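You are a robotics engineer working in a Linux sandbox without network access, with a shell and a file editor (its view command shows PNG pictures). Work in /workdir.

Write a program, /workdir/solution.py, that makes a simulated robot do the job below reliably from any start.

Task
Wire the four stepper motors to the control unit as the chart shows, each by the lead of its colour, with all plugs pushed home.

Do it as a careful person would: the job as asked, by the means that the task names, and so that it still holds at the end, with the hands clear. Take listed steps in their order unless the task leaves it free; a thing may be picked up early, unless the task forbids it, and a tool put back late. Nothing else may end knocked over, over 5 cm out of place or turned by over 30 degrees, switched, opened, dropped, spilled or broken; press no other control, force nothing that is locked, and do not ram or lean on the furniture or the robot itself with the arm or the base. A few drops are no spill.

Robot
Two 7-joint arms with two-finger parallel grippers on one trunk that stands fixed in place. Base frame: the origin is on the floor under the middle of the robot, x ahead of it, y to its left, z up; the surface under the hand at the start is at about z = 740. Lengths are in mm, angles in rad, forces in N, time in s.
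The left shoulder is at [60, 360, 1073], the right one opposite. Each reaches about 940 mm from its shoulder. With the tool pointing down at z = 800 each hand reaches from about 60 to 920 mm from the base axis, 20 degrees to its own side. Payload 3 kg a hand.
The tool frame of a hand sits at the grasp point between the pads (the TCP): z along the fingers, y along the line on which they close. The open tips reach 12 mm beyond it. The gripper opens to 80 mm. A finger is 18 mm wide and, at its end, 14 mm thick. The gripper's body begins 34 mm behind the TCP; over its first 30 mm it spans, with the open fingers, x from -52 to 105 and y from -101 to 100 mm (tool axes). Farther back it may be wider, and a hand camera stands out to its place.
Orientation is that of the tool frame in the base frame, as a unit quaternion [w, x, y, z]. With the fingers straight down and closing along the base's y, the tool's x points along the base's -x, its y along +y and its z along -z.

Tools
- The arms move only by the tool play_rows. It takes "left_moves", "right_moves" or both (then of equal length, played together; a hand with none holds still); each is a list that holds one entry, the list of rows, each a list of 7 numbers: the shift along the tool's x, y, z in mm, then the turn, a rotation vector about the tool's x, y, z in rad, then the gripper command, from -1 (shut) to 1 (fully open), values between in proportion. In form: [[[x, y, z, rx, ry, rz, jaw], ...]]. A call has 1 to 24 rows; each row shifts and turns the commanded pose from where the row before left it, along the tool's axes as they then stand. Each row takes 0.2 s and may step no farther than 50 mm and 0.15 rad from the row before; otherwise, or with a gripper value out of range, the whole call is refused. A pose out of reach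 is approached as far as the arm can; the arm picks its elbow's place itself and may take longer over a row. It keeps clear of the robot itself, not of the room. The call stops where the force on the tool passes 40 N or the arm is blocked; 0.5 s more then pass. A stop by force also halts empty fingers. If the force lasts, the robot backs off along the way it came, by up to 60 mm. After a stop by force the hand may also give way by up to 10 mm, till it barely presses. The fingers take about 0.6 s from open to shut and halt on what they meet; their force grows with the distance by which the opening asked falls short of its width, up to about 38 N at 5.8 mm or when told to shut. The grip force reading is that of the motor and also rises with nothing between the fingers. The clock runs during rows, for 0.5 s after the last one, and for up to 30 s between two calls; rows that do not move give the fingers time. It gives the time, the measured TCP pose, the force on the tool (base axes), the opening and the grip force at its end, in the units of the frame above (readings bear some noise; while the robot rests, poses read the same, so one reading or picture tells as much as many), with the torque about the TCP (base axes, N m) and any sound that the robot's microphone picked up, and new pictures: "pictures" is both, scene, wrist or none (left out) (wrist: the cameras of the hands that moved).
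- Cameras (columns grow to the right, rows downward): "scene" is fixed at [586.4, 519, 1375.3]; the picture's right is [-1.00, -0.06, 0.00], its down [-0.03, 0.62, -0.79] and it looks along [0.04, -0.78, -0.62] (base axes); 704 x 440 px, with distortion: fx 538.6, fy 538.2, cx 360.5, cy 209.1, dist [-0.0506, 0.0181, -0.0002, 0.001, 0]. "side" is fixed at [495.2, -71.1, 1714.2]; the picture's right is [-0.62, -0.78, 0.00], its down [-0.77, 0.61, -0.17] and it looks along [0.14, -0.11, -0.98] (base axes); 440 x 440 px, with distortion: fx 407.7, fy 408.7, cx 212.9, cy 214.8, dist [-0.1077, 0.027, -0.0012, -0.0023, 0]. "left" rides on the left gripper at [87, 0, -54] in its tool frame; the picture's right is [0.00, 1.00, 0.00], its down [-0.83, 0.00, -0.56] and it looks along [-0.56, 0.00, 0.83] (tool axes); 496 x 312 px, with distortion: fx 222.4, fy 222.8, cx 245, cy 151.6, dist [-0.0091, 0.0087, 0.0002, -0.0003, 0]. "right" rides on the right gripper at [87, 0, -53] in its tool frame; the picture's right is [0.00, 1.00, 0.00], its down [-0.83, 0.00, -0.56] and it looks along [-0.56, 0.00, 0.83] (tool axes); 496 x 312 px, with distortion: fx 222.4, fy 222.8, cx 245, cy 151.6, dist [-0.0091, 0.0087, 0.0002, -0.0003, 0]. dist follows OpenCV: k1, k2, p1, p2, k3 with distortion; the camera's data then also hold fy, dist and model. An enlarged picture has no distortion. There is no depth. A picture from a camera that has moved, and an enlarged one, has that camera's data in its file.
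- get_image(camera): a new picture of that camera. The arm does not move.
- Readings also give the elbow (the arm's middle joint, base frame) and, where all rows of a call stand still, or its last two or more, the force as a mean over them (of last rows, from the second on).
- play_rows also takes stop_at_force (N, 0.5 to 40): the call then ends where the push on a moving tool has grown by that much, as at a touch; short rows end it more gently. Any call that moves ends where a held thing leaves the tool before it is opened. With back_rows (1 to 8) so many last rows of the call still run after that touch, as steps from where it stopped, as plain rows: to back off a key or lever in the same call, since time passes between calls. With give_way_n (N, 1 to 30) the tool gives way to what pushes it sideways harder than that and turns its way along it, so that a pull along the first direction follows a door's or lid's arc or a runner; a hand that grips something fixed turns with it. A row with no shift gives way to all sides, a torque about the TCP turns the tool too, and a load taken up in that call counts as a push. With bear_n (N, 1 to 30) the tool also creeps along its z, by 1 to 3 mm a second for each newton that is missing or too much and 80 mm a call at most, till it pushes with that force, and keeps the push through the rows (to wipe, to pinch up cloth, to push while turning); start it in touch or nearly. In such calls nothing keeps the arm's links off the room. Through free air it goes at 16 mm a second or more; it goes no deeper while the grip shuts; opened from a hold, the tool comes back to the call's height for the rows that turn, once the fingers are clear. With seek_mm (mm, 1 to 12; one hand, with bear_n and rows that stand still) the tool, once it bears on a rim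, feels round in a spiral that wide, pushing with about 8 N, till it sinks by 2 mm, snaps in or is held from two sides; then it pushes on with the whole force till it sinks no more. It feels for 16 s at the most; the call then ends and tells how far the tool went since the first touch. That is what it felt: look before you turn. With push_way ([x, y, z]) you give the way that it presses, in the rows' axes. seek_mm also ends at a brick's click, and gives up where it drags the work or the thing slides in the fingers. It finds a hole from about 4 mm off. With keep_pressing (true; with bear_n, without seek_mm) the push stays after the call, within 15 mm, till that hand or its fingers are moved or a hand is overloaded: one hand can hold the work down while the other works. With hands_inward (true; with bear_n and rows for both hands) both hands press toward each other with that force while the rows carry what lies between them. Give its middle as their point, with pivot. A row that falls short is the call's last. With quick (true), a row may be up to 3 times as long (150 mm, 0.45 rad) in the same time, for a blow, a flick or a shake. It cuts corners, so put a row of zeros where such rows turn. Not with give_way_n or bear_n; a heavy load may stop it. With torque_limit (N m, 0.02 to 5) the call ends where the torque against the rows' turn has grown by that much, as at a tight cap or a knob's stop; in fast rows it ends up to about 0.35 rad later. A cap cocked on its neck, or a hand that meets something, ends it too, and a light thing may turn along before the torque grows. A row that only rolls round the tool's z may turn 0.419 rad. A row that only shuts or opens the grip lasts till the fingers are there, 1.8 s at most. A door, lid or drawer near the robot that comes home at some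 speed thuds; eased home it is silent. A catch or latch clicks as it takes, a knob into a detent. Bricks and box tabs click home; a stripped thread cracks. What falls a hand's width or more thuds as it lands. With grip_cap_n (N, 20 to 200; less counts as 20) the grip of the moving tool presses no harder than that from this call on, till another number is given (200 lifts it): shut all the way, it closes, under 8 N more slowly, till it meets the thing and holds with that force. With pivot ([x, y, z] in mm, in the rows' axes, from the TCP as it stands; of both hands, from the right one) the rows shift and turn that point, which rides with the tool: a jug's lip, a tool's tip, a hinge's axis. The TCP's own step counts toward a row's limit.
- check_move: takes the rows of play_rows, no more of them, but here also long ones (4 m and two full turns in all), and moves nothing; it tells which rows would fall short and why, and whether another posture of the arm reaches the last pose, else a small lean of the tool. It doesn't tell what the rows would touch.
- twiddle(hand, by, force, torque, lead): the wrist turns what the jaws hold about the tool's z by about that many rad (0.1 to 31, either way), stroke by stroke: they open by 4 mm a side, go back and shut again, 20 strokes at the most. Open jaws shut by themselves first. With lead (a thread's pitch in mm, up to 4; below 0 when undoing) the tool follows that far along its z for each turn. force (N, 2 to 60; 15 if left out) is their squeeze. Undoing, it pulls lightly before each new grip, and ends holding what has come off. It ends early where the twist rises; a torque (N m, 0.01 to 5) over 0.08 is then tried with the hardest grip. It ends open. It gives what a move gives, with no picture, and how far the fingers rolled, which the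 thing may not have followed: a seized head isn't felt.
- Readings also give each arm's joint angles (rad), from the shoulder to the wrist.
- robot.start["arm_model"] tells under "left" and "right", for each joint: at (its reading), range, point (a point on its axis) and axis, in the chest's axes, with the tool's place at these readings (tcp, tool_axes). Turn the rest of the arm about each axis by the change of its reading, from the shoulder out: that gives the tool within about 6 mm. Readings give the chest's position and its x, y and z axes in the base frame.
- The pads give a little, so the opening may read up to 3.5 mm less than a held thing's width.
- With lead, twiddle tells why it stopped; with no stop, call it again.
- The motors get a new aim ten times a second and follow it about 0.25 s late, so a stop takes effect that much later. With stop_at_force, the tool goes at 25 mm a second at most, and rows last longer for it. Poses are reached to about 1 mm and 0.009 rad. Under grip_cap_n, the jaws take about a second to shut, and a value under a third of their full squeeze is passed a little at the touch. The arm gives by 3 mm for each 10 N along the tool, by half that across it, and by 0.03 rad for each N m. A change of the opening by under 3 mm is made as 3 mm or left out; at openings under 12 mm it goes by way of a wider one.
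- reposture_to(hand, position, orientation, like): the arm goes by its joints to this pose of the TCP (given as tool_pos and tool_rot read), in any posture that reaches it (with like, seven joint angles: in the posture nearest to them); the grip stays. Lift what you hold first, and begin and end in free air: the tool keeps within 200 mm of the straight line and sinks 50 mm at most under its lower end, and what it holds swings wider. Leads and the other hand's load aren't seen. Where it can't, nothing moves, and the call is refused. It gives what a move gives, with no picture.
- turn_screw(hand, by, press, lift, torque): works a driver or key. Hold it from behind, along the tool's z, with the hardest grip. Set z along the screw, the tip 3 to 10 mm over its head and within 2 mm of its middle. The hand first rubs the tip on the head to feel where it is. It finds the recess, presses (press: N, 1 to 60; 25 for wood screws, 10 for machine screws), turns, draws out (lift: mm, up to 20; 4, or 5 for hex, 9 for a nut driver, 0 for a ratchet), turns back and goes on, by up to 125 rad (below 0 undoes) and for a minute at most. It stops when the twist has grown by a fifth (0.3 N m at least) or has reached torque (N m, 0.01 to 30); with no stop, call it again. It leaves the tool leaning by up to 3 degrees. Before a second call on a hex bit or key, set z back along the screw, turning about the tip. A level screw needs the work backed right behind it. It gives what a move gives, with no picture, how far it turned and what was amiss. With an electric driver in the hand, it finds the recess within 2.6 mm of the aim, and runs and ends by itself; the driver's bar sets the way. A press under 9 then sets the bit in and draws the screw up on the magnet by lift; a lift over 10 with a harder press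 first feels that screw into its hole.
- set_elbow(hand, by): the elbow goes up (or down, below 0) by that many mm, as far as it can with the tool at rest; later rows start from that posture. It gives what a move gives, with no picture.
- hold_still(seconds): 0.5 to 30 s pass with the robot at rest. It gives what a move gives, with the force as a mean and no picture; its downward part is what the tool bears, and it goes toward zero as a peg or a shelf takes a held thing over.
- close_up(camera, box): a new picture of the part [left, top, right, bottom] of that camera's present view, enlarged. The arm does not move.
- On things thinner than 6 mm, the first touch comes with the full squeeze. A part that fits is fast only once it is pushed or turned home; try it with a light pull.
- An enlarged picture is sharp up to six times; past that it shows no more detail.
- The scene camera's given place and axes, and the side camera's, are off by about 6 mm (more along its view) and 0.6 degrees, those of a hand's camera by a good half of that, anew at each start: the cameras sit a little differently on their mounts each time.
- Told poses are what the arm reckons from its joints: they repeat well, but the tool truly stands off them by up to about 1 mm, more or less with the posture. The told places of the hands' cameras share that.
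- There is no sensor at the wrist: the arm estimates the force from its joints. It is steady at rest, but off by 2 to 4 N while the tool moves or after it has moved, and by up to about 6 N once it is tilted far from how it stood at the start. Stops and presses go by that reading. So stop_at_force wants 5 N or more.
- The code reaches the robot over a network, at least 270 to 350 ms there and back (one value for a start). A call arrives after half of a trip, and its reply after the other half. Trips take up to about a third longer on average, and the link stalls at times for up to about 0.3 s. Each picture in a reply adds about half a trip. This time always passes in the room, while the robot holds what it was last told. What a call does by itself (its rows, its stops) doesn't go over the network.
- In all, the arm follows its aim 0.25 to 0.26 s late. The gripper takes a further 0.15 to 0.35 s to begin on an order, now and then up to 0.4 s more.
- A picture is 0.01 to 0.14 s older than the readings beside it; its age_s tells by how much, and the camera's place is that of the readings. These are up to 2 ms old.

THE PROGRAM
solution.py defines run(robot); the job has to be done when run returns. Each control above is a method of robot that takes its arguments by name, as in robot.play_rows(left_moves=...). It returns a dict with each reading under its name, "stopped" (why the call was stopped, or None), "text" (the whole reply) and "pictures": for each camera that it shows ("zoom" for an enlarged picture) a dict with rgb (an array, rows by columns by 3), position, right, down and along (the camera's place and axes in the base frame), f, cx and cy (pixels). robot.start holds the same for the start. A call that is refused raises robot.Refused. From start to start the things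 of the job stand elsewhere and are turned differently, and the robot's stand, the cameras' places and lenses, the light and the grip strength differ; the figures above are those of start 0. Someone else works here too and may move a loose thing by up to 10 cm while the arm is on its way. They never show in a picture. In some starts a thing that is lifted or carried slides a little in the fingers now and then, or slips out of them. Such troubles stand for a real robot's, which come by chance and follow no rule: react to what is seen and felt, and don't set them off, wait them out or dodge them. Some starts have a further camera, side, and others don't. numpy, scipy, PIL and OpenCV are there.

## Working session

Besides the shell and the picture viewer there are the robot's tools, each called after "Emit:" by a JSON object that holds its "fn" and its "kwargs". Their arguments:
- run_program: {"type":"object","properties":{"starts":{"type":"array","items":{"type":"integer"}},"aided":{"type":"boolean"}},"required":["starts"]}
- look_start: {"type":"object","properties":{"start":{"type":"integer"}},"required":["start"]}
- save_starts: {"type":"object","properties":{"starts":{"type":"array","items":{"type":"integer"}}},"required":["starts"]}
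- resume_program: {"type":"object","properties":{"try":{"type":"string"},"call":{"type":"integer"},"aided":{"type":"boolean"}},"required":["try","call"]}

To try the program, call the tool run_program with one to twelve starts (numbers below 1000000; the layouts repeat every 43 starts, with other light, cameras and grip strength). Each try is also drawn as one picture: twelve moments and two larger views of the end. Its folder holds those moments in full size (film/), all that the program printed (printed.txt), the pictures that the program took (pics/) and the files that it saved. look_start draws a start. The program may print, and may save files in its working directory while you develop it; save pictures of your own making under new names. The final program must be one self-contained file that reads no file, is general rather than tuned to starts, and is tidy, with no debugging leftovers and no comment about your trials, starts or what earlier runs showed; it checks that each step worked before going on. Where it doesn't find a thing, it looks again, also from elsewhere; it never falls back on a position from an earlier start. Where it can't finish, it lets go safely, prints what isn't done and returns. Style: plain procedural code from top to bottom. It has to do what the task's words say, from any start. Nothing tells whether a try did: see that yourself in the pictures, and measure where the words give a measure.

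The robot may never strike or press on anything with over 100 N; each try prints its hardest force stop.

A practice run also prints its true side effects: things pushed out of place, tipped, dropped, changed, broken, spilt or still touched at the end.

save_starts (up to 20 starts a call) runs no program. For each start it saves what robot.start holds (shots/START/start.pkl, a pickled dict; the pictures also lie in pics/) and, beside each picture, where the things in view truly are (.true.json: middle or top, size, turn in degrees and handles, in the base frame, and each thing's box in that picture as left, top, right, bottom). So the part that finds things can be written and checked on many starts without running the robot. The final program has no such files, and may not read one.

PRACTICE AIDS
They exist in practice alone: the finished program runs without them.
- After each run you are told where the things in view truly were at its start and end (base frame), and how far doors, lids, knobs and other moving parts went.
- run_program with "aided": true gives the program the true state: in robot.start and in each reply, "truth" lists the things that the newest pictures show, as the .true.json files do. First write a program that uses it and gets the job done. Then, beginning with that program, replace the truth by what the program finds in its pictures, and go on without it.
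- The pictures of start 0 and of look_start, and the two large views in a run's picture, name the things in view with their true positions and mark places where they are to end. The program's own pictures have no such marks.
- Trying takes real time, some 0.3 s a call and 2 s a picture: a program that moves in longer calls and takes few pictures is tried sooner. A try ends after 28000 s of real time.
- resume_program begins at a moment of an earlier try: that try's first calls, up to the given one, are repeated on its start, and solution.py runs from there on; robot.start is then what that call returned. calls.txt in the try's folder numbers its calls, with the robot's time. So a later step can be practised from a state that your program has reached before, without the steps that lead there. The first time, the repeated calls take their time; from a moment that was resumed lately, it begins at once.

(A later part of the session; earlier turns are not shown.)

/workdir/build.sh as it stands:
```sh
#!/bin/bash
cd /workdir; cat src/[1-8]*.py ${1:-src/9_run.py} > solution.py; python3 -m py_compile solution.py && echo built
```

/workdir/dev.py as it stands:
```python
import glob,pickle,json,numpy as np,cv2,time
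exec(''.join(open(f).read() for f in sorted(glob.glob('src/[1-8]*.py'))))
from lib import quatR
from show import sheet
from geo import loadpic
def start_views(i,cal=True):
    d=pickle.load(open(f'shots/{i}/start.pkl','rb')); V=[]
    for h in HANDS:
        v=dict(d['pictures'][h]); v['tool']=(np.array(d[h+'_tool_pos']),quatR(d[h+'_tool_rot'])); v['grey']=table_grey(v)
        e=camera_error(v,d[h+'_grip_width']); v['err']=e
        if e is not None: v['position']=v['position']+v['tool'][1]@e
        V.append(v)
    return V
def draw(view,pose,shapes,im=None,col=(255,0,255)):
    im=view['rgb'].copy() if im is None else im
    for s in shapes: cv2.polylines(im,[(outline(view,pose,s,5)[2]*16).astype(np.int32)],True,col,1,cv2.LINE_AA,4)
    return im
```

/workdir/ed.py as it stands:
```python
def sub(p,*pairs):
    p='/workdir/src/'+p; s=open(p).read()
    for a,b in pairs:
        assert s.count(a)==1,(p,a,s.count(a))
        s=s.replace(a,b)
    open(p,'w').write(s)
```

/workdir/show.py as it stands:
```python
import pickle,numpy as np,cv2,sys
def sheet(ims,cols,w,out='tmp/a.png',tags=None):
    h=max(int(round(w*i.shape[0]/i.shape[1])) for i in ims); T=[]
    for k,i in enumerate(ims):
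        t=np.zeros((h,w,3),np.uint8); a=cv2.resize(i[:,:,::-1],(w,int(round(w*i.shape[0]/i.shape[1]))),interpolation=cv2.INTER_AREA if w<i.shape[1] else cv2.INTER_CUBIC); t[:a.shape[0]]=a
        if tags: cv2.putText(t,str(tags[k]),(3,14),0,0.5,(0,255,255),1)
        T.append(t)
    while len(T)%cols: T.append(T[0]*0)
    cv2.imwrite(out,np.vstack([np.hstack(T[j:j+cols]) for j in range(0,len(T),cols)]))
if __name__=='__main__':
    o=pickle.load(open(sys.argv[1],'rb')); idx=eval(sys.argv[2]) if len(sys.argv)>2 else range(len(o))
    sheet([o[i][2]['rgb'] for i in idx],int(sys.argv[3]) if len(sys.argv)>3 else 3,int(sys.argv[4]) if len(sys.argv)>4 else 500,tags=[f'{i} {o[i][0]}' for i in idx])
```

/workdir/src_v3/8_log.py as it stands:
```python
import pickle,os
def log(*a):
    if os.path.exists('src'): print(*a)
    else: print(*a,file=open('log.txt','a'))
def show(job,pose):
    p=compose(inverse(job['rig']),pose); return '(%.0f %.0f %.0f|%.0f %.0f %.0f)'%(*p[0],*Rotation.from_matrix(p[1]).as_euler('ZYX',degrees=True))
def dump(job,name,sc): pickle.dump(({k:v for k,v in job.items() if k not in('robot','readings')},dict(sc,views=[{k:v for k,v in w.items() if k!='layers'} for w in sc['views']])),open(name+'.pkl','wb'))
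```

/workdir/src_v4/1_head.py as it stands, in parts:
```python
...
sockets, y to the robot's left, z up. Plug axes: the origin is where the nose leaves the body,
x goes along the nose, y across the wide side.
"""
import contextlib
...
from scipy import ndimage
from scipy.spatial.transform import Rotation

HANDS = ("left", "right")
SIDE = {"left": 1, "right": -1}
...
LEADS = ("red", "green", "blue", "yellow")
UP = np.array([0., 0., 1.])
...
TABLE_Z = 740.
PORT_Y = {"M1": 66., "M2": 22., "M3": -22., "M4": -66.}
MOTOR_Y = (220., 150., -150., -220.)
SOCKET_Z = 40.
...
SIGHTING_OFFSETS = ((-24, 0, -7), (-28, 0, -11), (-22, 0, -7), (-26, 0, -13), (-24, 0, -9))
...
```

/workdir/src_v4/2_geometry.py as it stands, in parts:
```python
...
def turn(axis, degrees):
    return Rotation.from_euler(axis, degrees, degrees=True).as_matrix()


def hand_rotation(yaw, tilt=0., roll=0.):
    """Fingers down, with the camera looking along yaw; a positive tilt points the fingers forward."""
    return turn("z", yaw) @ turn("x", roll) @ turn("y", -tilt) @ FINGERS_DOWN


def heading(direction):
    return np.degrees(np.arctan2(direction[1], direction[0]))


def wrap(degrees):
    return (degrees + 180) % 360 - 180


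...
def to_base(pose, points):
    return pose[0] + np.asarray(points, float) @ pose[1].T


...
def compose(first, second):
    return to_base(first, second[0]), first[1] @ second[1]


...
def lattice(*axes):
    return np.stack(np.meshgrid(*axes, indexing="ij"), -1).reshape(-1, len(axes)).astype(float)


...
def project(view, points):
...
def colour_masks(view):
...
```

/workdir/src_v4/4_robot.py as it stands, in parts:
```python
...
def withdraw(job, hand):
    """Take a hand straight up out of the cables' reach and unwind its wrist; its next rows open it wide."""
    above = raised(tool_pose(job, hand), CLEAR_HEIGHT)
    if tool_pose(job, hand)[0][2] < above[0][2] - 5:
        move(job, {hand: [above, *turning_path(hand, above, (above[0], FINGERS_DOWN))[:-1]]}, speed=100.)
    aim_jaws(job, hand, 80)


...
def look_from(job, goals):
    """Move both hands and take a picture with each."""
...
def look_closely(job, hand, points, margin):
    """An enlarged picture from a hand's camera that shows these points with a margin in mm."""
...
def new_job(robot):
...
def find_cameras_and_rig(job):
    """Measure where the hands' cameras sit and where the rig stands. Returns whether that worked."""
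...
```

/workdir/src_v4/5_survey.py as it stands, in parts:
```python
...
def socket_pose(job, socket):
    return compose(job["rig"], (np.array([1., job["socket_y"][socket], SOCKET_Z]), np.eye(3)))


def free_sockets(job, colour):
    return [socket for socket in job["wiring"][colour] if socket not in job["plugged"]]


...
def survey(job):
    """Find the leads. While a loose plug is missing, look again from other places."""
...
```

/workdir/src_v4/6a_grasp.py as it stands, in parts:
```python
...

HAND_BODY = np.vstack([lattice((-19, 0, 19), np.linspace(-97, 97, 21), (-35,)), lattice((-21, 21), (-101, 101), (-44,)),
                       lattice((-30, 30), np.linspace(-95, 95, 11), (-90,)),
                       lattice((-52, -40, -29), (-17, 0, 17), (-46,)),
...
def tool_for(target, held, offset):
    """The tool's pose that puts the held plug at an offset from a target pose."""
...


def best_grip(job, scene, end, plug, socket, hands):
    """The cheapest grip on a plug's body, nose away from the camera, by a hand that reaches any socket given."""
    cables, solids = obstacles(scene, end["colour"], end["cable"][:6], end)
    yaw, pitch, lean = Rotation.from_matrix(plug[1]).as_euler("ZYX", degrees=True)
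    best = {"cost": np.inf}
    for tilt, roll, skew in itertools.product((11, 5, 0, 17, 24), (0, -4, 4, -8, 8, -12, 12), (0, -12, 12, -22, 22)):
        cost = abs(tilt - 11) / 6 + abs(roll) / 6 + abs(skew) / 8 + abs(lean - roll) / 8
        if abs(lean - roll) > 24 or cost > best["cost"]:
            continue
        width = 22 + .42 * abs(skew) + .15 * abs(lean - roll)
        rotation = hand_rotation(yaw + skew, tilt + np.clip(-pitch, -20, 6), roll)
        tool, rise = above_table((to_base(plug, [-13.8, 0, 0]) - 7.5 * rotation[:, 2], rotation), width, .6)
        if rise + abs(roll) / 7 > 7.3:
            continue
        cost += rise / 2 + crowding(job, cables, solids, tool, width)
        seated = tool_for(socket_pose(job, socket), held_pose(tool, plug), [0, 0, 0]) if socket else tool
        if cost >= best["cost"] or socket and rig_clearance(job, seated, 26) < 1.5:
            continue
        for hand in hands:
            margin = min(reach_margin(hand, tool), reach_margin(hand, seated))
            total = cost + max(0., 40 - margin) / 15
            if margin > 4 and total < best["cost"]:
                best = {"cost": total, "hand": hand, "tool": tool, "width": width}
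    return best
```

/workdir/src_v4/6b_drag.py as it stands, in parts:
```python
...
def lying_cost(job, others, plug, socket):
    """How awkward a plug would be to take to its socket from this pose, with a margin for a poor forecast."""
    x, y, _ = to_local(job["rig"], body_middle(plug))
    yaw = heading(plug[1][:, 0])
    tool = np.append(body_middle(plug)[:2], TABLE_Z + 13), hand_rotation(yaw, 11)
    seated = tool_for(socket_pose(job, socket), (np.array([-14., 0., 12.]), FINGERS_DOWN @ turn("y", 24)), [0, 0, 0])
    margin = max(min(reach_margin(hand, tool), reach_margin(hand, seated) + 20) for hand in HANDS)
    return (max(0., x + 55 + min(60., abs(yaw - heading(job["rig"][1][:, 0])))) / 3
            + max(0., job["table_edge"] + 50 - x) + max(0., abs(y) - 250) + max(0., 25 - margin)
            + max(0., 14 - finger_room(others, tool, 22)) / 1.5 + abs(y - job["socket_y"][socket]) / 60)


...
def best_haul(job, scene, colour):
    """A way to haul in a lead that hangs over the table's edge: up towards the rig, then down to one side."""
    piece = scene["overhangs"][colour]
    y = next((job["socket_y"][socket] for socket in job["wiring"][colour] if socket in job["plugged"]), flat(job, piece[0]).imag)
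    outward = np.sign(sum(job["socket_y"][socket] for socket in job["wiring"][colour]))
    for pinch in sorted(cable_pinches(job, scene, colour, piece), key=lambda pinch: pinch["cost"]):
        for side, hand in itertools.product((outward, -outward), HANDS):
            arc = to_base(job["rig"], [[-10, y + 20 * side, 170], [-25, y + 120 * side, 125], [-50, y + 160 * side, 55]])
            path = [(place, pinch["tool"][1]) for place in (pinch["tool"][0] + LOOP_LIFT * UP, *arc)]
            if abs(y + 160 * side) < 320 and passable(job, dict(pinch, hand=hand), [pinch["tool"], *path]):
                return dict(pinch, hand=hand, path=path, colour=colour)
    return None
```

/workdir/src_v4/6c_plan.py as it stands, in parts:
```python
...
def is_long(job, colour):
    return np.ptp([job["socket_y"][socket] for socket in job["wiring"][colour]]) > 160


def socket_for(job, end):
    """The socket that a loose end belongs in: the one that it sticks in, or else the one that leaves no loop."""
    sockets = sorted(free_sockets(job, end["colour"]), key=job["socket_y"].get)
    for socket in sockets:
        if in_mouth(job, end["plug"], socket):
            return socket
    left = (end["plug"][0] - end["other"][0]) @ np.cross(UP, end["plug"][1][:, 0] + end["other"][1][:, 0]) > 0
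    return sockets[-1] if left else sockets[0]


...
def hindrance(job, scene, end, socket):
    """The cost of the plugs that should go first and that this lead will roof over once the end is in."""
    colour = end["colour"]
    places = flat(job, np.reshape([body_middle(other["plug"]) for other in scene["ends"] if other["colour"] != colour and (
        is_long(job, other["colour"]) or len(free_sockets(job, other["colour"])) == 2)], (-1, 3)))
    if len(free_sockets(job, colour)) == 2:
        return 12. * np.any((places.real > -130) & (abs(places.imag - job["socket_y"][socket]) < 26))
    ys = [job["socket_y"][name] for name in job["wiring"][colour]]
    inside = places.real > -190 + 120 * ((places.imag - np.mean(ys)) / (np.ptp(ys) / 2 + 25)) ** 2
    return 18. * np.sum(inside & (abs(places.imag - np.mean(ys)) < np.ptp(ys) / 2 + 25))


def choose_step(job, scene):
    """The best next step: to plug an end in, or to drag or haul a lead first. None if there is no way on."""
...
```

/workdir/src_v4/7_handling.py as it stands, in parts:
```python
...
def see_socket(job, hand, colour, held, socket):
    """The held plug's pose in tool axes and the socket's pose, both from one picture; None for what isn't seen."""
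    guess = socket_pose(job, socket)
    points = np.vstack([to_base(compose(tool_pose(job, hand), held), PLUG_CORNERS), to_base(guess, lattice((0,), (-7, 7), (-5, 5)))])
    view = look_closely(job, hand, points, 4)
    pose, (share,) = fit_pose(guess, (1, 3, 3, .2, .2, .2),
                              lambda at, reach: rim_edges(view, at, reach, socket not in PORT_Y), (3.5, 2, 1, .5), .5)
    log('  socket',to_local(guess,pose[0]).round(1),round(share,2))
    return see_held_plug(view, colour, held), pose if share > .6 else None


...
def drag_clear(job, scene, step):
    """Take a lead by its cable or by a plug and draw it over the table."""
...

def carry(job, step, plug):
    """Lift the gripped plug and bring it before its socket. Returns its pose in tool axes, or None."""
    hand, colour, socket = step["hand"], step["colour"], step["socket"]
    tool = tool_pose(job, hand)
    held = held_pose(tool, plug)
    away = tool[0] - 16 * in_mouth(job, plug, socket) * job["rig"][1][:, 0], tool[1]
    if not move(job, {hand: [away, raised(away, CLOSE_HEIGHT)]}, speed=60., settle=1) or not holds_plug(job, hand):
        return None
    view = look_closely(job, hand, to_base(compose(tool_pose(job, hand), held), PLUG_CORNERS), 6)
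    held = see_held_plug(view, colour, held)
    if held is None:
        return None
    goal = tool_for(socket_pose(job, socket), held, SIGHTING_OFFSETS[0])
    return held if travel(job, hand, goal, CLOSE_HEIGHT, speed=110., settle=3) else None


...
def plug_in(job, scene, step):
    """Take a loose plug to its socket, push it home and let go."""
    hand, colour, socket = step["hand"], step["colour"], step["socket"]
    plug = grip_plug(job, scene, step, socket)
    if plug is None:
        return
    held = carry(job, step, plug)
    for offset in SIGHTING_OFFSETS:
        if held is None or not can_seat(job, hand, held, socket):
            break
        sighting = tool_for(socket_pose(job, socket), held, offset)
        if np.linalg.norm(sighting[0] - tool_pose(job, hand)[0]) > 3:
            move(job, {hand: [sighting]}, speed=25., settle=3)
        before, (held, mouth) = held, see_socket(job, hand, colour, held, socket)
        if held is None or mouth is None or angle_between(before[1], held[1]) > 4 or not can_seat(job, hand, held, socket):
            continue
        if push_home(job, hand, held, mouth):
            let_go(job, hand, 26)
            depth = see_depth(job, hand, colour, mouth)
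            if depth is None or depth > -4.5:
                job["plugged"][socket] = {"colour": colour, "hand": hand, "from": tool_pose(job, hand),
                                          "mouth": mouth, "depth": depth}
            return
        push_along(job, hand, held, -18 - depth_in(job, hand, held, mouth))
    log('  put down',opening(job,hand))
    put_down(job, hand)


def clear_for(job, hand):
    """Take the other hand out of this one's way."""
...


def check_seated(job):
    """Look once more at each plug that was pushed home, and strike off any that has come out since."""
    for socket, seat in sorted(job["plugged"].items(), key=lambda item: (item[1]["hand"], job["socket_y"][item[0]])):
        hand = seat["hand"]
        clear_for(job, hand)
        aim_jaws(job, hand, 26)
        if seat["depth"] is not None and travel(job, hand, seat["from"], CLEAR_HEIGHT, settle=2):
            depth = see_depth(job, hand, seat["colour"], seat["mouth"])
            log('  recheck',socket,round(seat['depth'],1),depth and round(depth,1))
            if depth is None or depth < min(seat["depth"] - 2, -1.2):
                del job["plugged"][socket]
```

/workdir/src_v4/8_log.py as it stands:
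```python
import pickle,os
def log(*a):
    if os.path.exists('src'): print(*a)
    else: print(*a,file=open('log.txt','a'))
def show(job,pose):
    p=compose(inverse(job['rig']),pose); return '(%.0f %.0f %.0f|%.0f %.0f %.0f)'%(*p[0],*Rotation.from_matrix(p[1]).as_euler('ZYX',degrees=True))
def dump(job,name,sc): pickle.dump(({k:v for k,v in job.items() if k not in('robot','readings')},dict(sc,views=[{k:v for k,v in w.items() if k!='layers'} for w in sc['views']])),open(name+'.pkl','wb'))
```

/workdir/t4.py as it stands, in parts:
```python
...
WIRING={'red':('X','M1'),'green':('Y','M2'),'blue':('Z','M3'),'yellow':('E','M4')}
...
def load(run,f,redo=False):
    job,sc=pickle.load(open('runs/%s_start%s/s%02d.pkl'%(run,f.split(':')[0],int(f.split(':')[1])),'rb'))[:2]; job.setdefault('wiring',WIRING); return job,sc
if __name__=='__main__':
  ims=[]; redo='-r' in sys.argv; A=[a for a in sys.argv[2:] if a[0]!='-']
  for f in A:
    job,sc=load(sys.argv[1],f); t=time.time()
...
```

View /workdir/tmp/a.png

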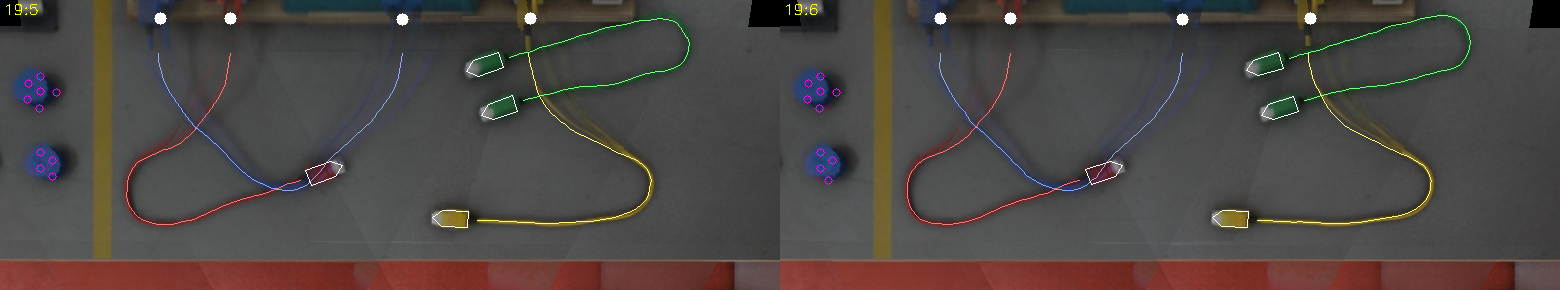

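```bash
cd /workdir && python3 - <<'E'
from ed import sub
sub('6a_grasp.py',
('''HAND_BODY = np.vstack([lattice((-19, 0, 19), np.linspace(-97, 97, 21), (-35,)), lattice((-21, 21), (-101, 101), (-44,)),
''','''HAND_BODY = np.vstack([lattice((-21, 0, 21), np.linspace(-102, 102, 21), (-34,)), lattice((-24, 24), (-102, 102), (-48,)),
'''),
('''    for tilt, roll, skew in itertools.product((11, 5, 0, 17, 24), (0, -4, 4, -8, 8, -12, 12), (0, -12, 12, -22, 22)):
        cost = abs(tilt - 11) / 6 + abs(roll) / 6 + abs(skew) / 8 + abs(lean - roll) / 8
        if abs(lean - roll) > 24 or cost > best["cost"]:
            continue
        width = 22 + .42 * abs(skew) + .15 * abs(lean - roll)
''','''    for back, gap, tilt, roll, skew in itertools.product((13.8, 17), (22, 19.5), (11, 5, 0, 17, 24),
                                                         (0, -4, 4, -8, 8, -12, 12), (0, -12, 12, -22, 22)):
        cost = (back - 13.8) + (22 - gap) + (abs(tilt - 11) + abs(roll)) / 6 + (abs(skew) + abs(lean - roll)) / 8
        if abs(lean - roll) > 24 or cost > best["cost"]:
            continue
        width = gap + .42 * abs(skew) + .15 * abs(lean - roll)
'''),
('''to_base(plug, [-13.8, 0, 0])''','''to_base(plug, [-back, 0, 0])'''))
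sub('6b_drag.py',
('''    return (max(0., x + 55 + min(60., abs(yaw - heading(job["rig"][1][:, 0])))) / 3
''','''    astray = abs(wrap(yaw - heading(job["rig"][1][:, 0])))
    return (max(0., x + 55 + min(60., astray)) / 3 + max(0., astray - 125) / 4
'''))
sub('7_handling.py',
('''pose if share > .6 else None''','''pose if share > .7 else None'''),
('''    goal = tool_for(socket_pose(job, socket), held, SIGHTING_OFFSETS[0])
''','''    goal = sighting_pose(job, socket, held, SIGHTING_OFFSETS[0])
'''),
('''        sighting = tool_for(socket_pose(job, socket), held, offset)
''','''        sighting = sighting_pose(job, socket, held, offset)
'''),
('''def carry(job, step, plug):''','''def sighting_pose(job, socket, held, offset):
    """A tool pose from which the camera sees the socket over the held plug: the flatter its view, the lower."""
    return tool_for(socket_pose(job, socket), held, offset - 22 * max(0., held[1][2, 0] - .17) * UP)


def carry(job, step, plug):'''))
E
grep -h "  socket" -A1 runs/021_start*/log.txt runs/019_start*/log.txt | grep -v "^--" | paste - - | awk '{gsub(/[\[\]]/," "); if ($5<0.95) print $2,$3,$4,"share",$5,"pitch",$11}' | head -30; ls shots/0/pics; python3 -c "
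import json;d=json.load(open('shots/0/pics/'+sorted(__import__('os').listdir('shots/0/pics'))[2]));print(str(d)[:300])"
```

```text
0.2 0.6 -1.7 share 0.81 pitch 10.1
0.3 0.5 -2.1 share 0.77 pitch 8.4
0.6 0.7 -2. share 0.54 pitch 24.1
0.7 1. -2.2 share 0.75 pitch 8.5
0. 0.4 0.1 share 0.75 pitch 23.9
-0.3 -0.2 1.5 share 0.75 pitch 24.2
1.1 0.2 0.1 share 0.56 pitch 24.
-0.1 -1.3 -2.7 share 0.6 pitch 23.7
-1. -1. 0.4 share 0.6 pitch 23.4
-0.5 -1.3 -2. share 0.75 pitch 11.2
-1.3 0.2 -0.7 share 0.83 pitch 17.1
-1.3 0.1 -0.1 share 0.62 pitch 16.9
-0.7 0.2 -1.9 share 0.77 pitch 11.3
-0.8 0.4 -1.7 share 0.75 pitch 6.9
-1.1 0.4 -1.4 share 0.75 pitch 17.6
-0.9 0.2 -1.4 share 0.62 pitch 24.2
0.7 -0.9 -1.9 share 0.88 pitch 17.2
1.4 -0.5 0.1 share 0.52 pitch 24.1
0.3 -0.3 -1.8 share 0.67 pitch 11.2
-0.9 -0.4 -1.3 share 0.88 pitch 8.
0.9 1. -0.5 share 0.71 pitch 11.6
-1.3 1.6 -0.1 share 0.83 pitch 24.1
-0.7 0.4 -2.1 share 0.75 pitch 17.
-1.5 1.8 -0.9 share 0.85 pitch 17.6
-0.5 1.1 -1.7 share 0.85 pitch 12.1
-1.6 0.3 -1.3 share 0.71 pitch 17.1
000_left.json
000_left.png
000_left.true.json
000_right.json
000_right.png
000_right.true.json
000_scene.json
000_scene.png
000_scene.true.json
000_side.json
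000_side.png
000_side.true.json
{'time_s': 0.0, 'things': [{'name': 'red lead', 'centre': [635.0, 92.0, 742.0], 'corners': [[653.0, 163.0, 742.0], [606.0, 164.0, 742.0], [624.0, -4.0, 746.0], [670.0, 2.0, 746.0]], 'top_z': 746.0, 'box': [182, 119, 273, 153]}, {'name': 'red plug', 'centre': [627.0, -25.0, 746.0], 'size': [16.0, 13.
```

View /workdir/start0/pics/000_scene.png

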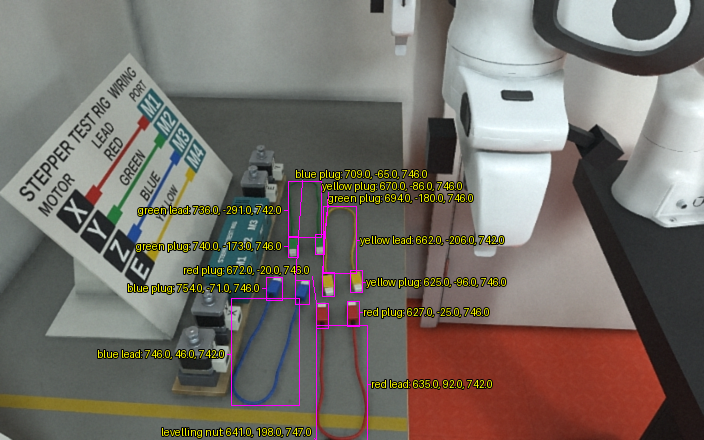

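```bash
cd /workdir && cat > dev_chart.py <<'E'
def run(robot):
    job=new_job(robot); find_cameras_and_rig(job); out=[]
    views=look_from(job,{hand: compose(job["rig"], (np.array([-170., 165. * SIDE[hand], 230.]), hand_rotation(-25*SIDE[hand], 22))) for hand in HANDS})
    out+=views
    for hand in HANDS:
        out.append(look_closely(job,hand,to_base(job['rig'],lattice((120,200),(-170,170),(20,260))),5))
        for y in (-185,0,185): out.append(look_closely(job,hand,to_base(job['rig'],lattice((0,30),(y-90,y+90),(40,70))),5))
    pickle.dump(({k:v for k,v in job.items() if k not in('robot','readings')},out),open('chart.pkl','wb'))
    print(job['readings']['stopped'],job['readings']['t'])
E
./build.sh dev_chart.py
```

```text
built
```

Emit:
{"fn": "run_program", "kwargs": {"starts": [0,27]}}

```text
start 0: the program ran to its end; ended at 10 s after 14 calls; force stops 0; side effects: none; picture: runs/022_start0/film.png
truly, at the start (base frame, mm): red lead middle [635.0, 92.0, 742.0]; red plug middle [627.0, -25.0, 746.0], turned -173.0 degrees; red plug middle [672.0, -20.0, 746.0], turned -173.0 degrees; green lead middle [736.0, -291.0, 742.0]; green plug middle [694.0, -180.0, 746.0], turned 10.0 degrees; green plug middle [740.0, -173.0, 746.0], turned 9.0 degrees; blue lead middle [746.0, 46.0, 742.0]; blue plug middle [709.0, -65.0, 746.0], turned 173.0 degrees; blue plug middle [754.0, -71.0, 746.0], turned 173.0 degrees; yellow lead middle [662.0, -206.0, 742.0]; yellow plug middle [625.0, -96.0, 746.0], turned 13.0 degrees; yellow plug middle [670.0, -86.0, 746.0], turned 13.0 degrees; levelling nut middle [641.0, 198.0, 747.0], turned 0.0 degrees; levelling nut middle [641.0, 273.0, 747.0], turned 0.0 degrees; levelling nut middle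 [713.0, 210.0, 747.0], turned 0.0 degrees; levelling nut middle [713.0, 285.0, 747.0], turned 0.0 degrees
truly, at the end (base frame, mm): red lead middle [635.0, 92.0, 742.0]; red plug middle [627.0, -25.0, 746.0], turned -173.0 degrees; red plug middle [672.0, -20.0, 746.0], turned -173.0 degrees; green lead middle [736.0, -291.0, 742.0]; green plug middle [694.0, -180.0, 746.0], turned 10.0 degrees; green plug middle [740.0, -173.0, 746.0], turned 9.0 degrees; blue lead middle [746.0, 46.0, 742.0]; blue plug middle [709.0, -65.0, 746.0], turned 173.0 degrees; blue plug middle [754.0, -71.0, 746.0], turned 173.0 degrees; yellow lead middle [662.0, -206.0, 742.0]; yellow plug middle [625.0, -96.0, 746.0], turned 13.0 degrees; yellow plug middle [670.0, -86.0, 746.0], turned 13.0 degrees; levelling nut middle [641.0, 198.0, 747.0], turned 0.0 degrees; levelling nut middle [713.0, 210.0, 747.0], turned 0.0 degrees; levelling nut middle [641.0, 273.0, 747.0], turned 0.0 degrees; linear bearing middle [789.0, 215.0, 751.0], turned -90.0 degrees
None 5.6

start 27: the program ran to its end; ended at 11 s after 14 calls; force stops 0; side effects: none; picture: runs/022_start27/film.png
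truly, at the start (base frame, mm): red lead middle [605.0, 220.0, 742.0]; red plug middle [618.0, 103.0, 746.0], turned -162.0 degrees; red plug middle [662.0, 117.0, 746.0], turned -163.0 degrees; green lead middle [743.0, -218.0, 742.0]; green plug middle [697.0, -109.0, 746.0], turned 12.0 degrees; green plug middle [742.0, -100.0, 746.0], turned 12.0 degrees; blue lead middle [669.0, 122.0, 743.0]; blue plug middle [683.0, 5.0, 746.0], turned -161.0 degrees; blue plug middle [727.0, 20.0, 746.0], turned -161.0 degrees; yellow lead middle [563.0, -158.0, 742.0]; yellow plug middle [586.0, -42.0, 746.0], turned -22.0 degrees; yellow plug middle [629.0, -59.0, 746.0], turned -23.0 degrees; levelling nut middle [641.0, 298.0, 747.0], turned 0.0 degrees; levelling nut middle [641.0, 373.0, 747.0], turned 0.0 degrees; levelling nut middle [713.0, 310.0, 747.0], turned 0.0 degrees
truly, at the end (base frame, mm): red lead middle [605.0, 220.0, 742.0]; red plug middle [618.0, 103.0, 746.0], turned -162.0 degrees; red plug middle [662.0, 117.0, 746.0], turned -163.0 degrees; green lead middle [743.0, -218.0, 742.0]; green plug middle [697.0, -109.0, 746.0], turned 12.0 degrees; green plug middle [742.0, -100.0, 746.0], turned 12.0 degrees; blue lead middle [669.0, 122.0, 743.0]; blue plug middle [683.0, 5.0, 746.0], turned -161.0 degrees; blue plug middle [727.0, 20.0, 746.0], turned -161.0 degrees; yellow lead middle [563.0, -158.0, 742.0]; yellow plug middle [586.0, -42.0, 746.0], turned -22.0 degrees; yellow plug middle [629.0, -59.0, 746.0], turned -23.0 degrees; levelling nut middle [641.0, 298.0, 747.0], turned 0.0 degrees; levelling nut middle [713.0, 310.0, 747.0], turned 0.0 degrees; levelling nut middle [641.0, 373.0, 747.0], turned 0.0 degrees; linear bearing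 middle [789.0, 315.0, 751.0], turned -90.0 degrees
None 5.5
```

```bash
cd /workdir && python3 - <<'E'
import pickle
from show import sheet
job,V=pickle.load(open('runs/022_start0/chart.pkl','rb'))
job,W=pickle.load(open('runs/022_start27/chart.pkl','rb'))
sheet([v['rgb'][::-1,::-1].copy() for v in V+[W[2],W[6]]],4,430)
E
```

```text
(no output)
```

View /workdir/tmp/a.png

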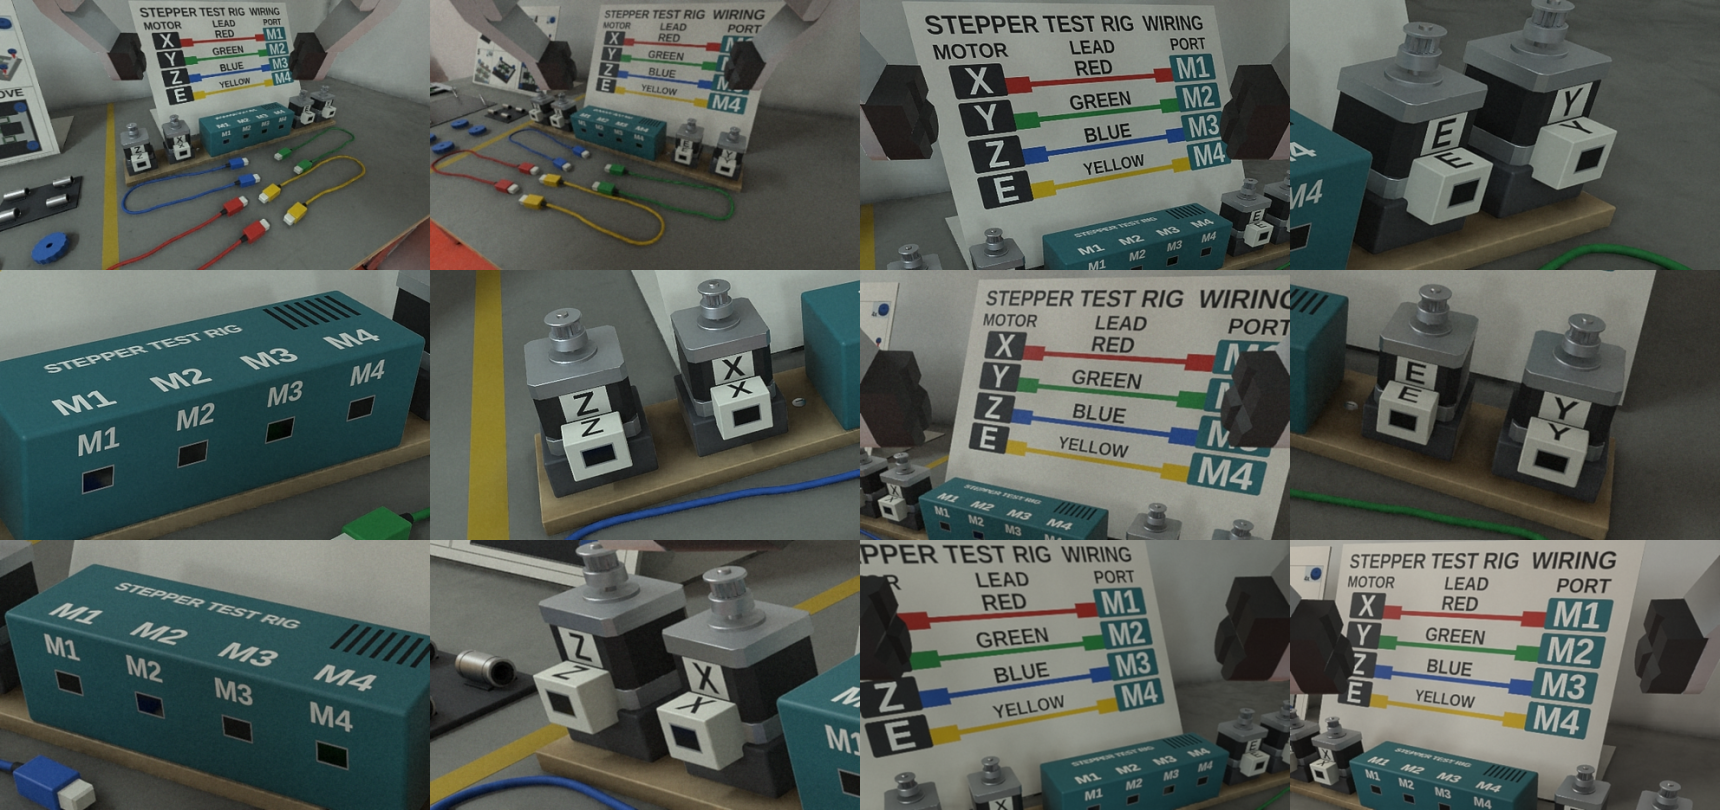

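```bash
cd /workdir && cat > tr.py <<'E'
from dev import *
def rect(job,view,corner,down,size,scale):
    pts=corner+lattice(np.arange(size[0]*scale),np.arange(size[1]*scale))@np.array([down,[0,-1,0]])/scale
    p=np.float32(project(view,to_base(job['rig'],pts))).reshape(int(size[0]*scale),-1,2)
    return cv2.remap(view['rgb'],p,None,cv2.INTER_LINEAR)
ims=[]
for s in (0,27):
    job,V=pickle.load(open('runs/022_start%d/chart.pkl'%s,'rb'))
    for v in (V[2],V[6]):
        a=np.radians(22); ims.append(rect(job,v,np.array([120+300*np.sin(a),300,300*np.cos(a)]),[-np.sin(a),0,-np.cos(a)],(300,600),1))
    row=[]
    for v,ys in ((V[5],(220,150)),(V[4],(66,22)),(V[8],(-22,-66)),(V[7],(-150,-220))):
        for y in ys: row.append(rect(job,v,np.array([0 if abs(y)<100 else 15,y+20,80.]),[0,0,-1],(40,40),4))
    ims.append(np.vstack([np.hstack(row[:4]),np.hstack(row[4:])]))
sheet(ims,3,600)
E
python3 tr.py
```

```text
(no output)
```

View /workdir/tmp/a.png

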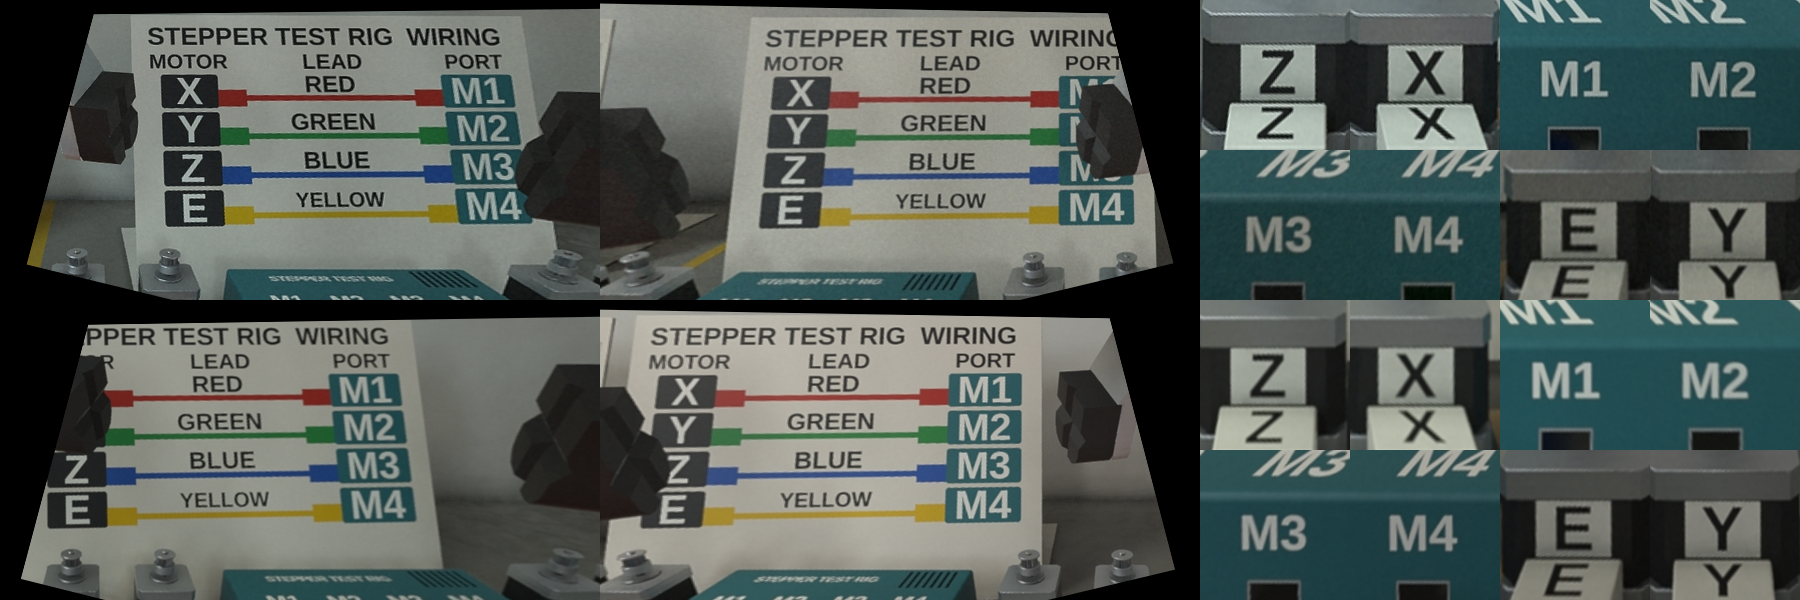

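```bash
cd /workdir && git init -q 2>/dev/null; mv src/5_survey.py src/5b_survey.py && cat > src/5a_chart.py <<'E'
# ---------------------------------------------------------------- reading the chart

CHART_CORNER, CHART_LEAN, CHART_SIZE = (232., 330., 278.), 22., (260, 660)
CHART_STOPS = (("right", 0, 300, 42), ("left", 40, 320, 40), ("right", -90, 270, 46), ("left", 130, 270, 46))


def straightened(job, view, corner, lean, size, scale):
    """An upright picture of a plane that faces the robot, from its upper left corner in rig axes on."""
    steps = lattice(*(np.arange(length * scale) / scale for length in size))
    points = corner + steps @ [turn("y", lean) @ -UP, [0, -1, 0]]
    pixels = np.float32(project(view, to_base(job["rig"], points))).reshape(size[0] * scale, -1, 2)
    return {"rgb": cv2.remap(view["rgb"], pixels, None, cv2.INTER_LINEAR), "grey": view["grey"]}


def blobs(mask):
    """The left, top, width and height of each connected part of a mask."""
    return cv2.connectedComponentsWithStats(np.uint8(mask))[2][1:, :4]


def chart_row(chart, colour):
    """Pictures of the names at the two ends of this colour's bar, the motor's and the port's, or None."""
    bars = [bar for bar in blobs(colour_masks(chart)[colour]) if bar[2] > max(100, 4 * bar[3])]
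    if len(bars) != 1:
        return None
    left, top, width, height = bars[0]
    red, names = chart["rgb"][..., 0], []
    for first, last in ((left - 65, left), (left + width, left + width + 80)):
        window = red[max(top + height // 2 - 28, 0):top + height // 2 + 20, max(first, 0):last]
        light = cv2.threshold(window, 0, 1, cv2.THRESH_OTSU)[1]
        glyphs = np.array([(x, y, x + w, y + h) for x, y, w, h in blobs(light)
                           if h > 15 and x * y > 0 and x + w < light.shape[1] and y + h < light.shape[0]])
        if not len(glyphs):
            return None
        (x, y), (right, bottom) = glyphs.min(axis=0)[:2], glyphs.max(axis=0)[2:]
        names.append(window[y - 1:bottom + 1, x - 1:right + 1])
    return names


def label_likeness(job, view, socket, name):
    """How well the label over a socket matches a name from the chart, up to 1."""
    label = straightened(job, view, (0. if socket in PORTS else 15., socket + 16, 72.), 0., (24, 32), 4)["rgb"][..., 0]
    label = label if socket in PORTS else 255 - label
    return max(cv2.matchTemplate(label, cv2.resize(name, None, fx=stretch * height / len(name), fy=height / len(name)),
                                 cv2.TM_CCOEFF_NORMED).max()
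               for height in range(38, 54, 2) for stretch in (.85, .92, 1., 1.08) if stretch * height * name.shape[1] < 125 * len(name))


def read_wiring(job):
    """Find each lead's motor and port from the chart and the rig's labels. Returns whether that worked."""
    scores = np.zeros((2, len(LEADS), len(LEADS)))
    for hand, y, height, tilt in CHART_STOPS:
        clear_for(job, hand)
        look_from(job, {hand: compose(job["rig"], (np.array([-190., y, height]), hand_rotation(0, tilt)))})
        view = look_closely(job, hand, to_base(job["rig"], lattice((180,), (-300, 300), (150,))), 0)
        chart = straightened(job, view, CHART_CORNER, CHART_LEAN, CHART_SIZE, 1)
        rows = [chart_row(chart, colour) for colour in LEADS]
        log('chart',hand,[row and [name.shape for name in row] for row in rows]); job.setdefault('dbg',[]).append(view)
        if None in rows:
            continue
        for side, sockets in enumerate((MOTORS, PORTS)):
            for first in (0, 2):
                view = look_closely(job, hand, to_base(job["rig"], lattice((8,), sockets[first:first + 2], (60,))), 30); job['dbg'].append(view)
                scores[side, :, first:first + 2] += [[label_likeness(job, view, socket, row[side])
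                                                      for socket in sockets[first:first + 2]] for row in rows]
        log(scores.round(2))
        motors, ports = (linear_sum_assignment(-part)[1] for part in scores)
        job["wiring"] = {colour: (MOTORS[i], PORTS[k]) for colour, i, k in zip(LEADS, motors, ports)}
        if np.array_equal(scores.argmax(axis=2), [motors, ports]) and scores.max(axis=2).min() > .7:
            break
    return "wiring" in job


E
python3 - <<'E'
import re,glob
for f in glob.glob('src/*.py'):
    s=o=open(f).read()
    s=s.replace('''PORT_Y = {"M1": 66., "M2": 22., "M3": -22., "M4": -66.}
MOTOR_Y = (220., 150., -150., -220.)''','''PORTS = (66., 22., -22., -66.)
MOTORS = (220., 150., -150., -220.)''').replace('PORT_Y','PORTS').replace('MOTOR_Y','MOTORS')
    s=s.replace('from scipy.spatial','from scipy.optimize import linear_sum_assignment\nfrom scipy.spatial')
    s=s.replace('''    y = next((job["socket_y"][socket] for socket in job["wiring"][colour] if''','''    y = next((socket for socket in job["wiring"][colour] if''')
    s=s.replace('sum(job["socket_y"][socket] for socket in job["wiring"][colour])','sum(job["wiring"][colour])')
    s=s.replace('np.ptp([job["socket_y"][socket] for socket in job["wiring"][colour]])','np.ptp(job["wiring"][colour])')
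    s=s.replace(', key=job["socket_y"].get)',')').replace('[job["socket_y"][name] for name in job["wiring"][colour]]','job["wiring"][colour]')
    s=s.replace('job["socket_y"][item[0]]','item[0]').replace('job["socket_y"][socket]','socket')
    s=s.replace("x goes along the nose, y across the wide side.\n","x goes along the nose, y across the wide side. A socket goes by its y in rig axes.\n")
    if s!=o: open(f,'w').write(s)
s=open('t4.py').read()
s=s.replace("job.setdefault('wiring',WIRING); return job,sc","""job.setdefault('wiring',WIRING)
    if 'socket_y' in job:
        Y=job.pop('socket_y'); job['plugged']={Y[k]:v for k,v in job['plugged'].items()}; job['wiring']={c:tuple(Y[k] for k in v) for c,v in job['wiring'].items()}
    return job,sc""")
open('t4.py','w').write(s)
E
rm -rf .git tmp/c_*.pkl; grep -n "socket_y" src/*.py
cat >> src/8_log.py <<'E'
NAME=dict(zip((220,150,-150,-220,66,22,-22,-66),'Z X E Y M1 M2 M3 M4'.split()))
E
cat > dev_chart.py <<'E'
def run(robot):
    job=new_job(robot); find_cameras_and_rig(job); ok=read_wiring(job)
    pickle.dump({k:v for k,v in job.items() if k not in('robot','readings')},open('chart.pkl','wb'))
    print(ok,job['readings']['t'],[NAME[s] for c in LEADS for s in job.get('wiring',{}).get(c,[])])
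E
cat > dev_v3.py <<'E'
PRE=[]
def run(robot):
    if PRE: robot.start['pictures']={h:robot.get_image(camera=h)['pictures'][h] for h in HANDS}
    job=new_job(robot); Y={v:float(k) for k,v in NAME.items()}
    if PRE:
        for h in HANDS: withdraw(job,h)
    find_cameras_and_rig(job); read_wiring(job); job.pop('dbg',0)
    for s in PRE: job['plugged'][Y[s]]={'colour':[c for c in LEADS if Y[s] in job['wiring'][c]][0],'hand':'left','depth':None}
    for n in range(32):
        scene=survey(job); dump(job,'s%02d'%n,scene)
        log('==',n,'t',job['readings']['t'],*[NAME[s] for s in job['plugged']])
        step=choose_step(job,scene)
        if step is None: log('NO STEP'); break
        log('DO','drag' if 'path' in step else 'plug',step['colour'],NAME.get(step.get('socket'),'HAUL'),step['hand'],round(step['cost'],1),step.get('log',''))
        clear_for(job,step['hand'])
        if 'path' in step: drag_clear(job,scene,step)
        else: plug_in(job,scene,step)
        job['tried'].append(step['tool'][0])
        if len(job['plugged'])==8: check_seated(job)
        if len(job['plugged'])==8: break
    scene=survey(job); dump(job,'s%02d'%(n+1),scene)
    print(n+1,*[NAME[s] for s in job['plugged']])
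E
./build.sh dev_chart.py
```

```text
built
```

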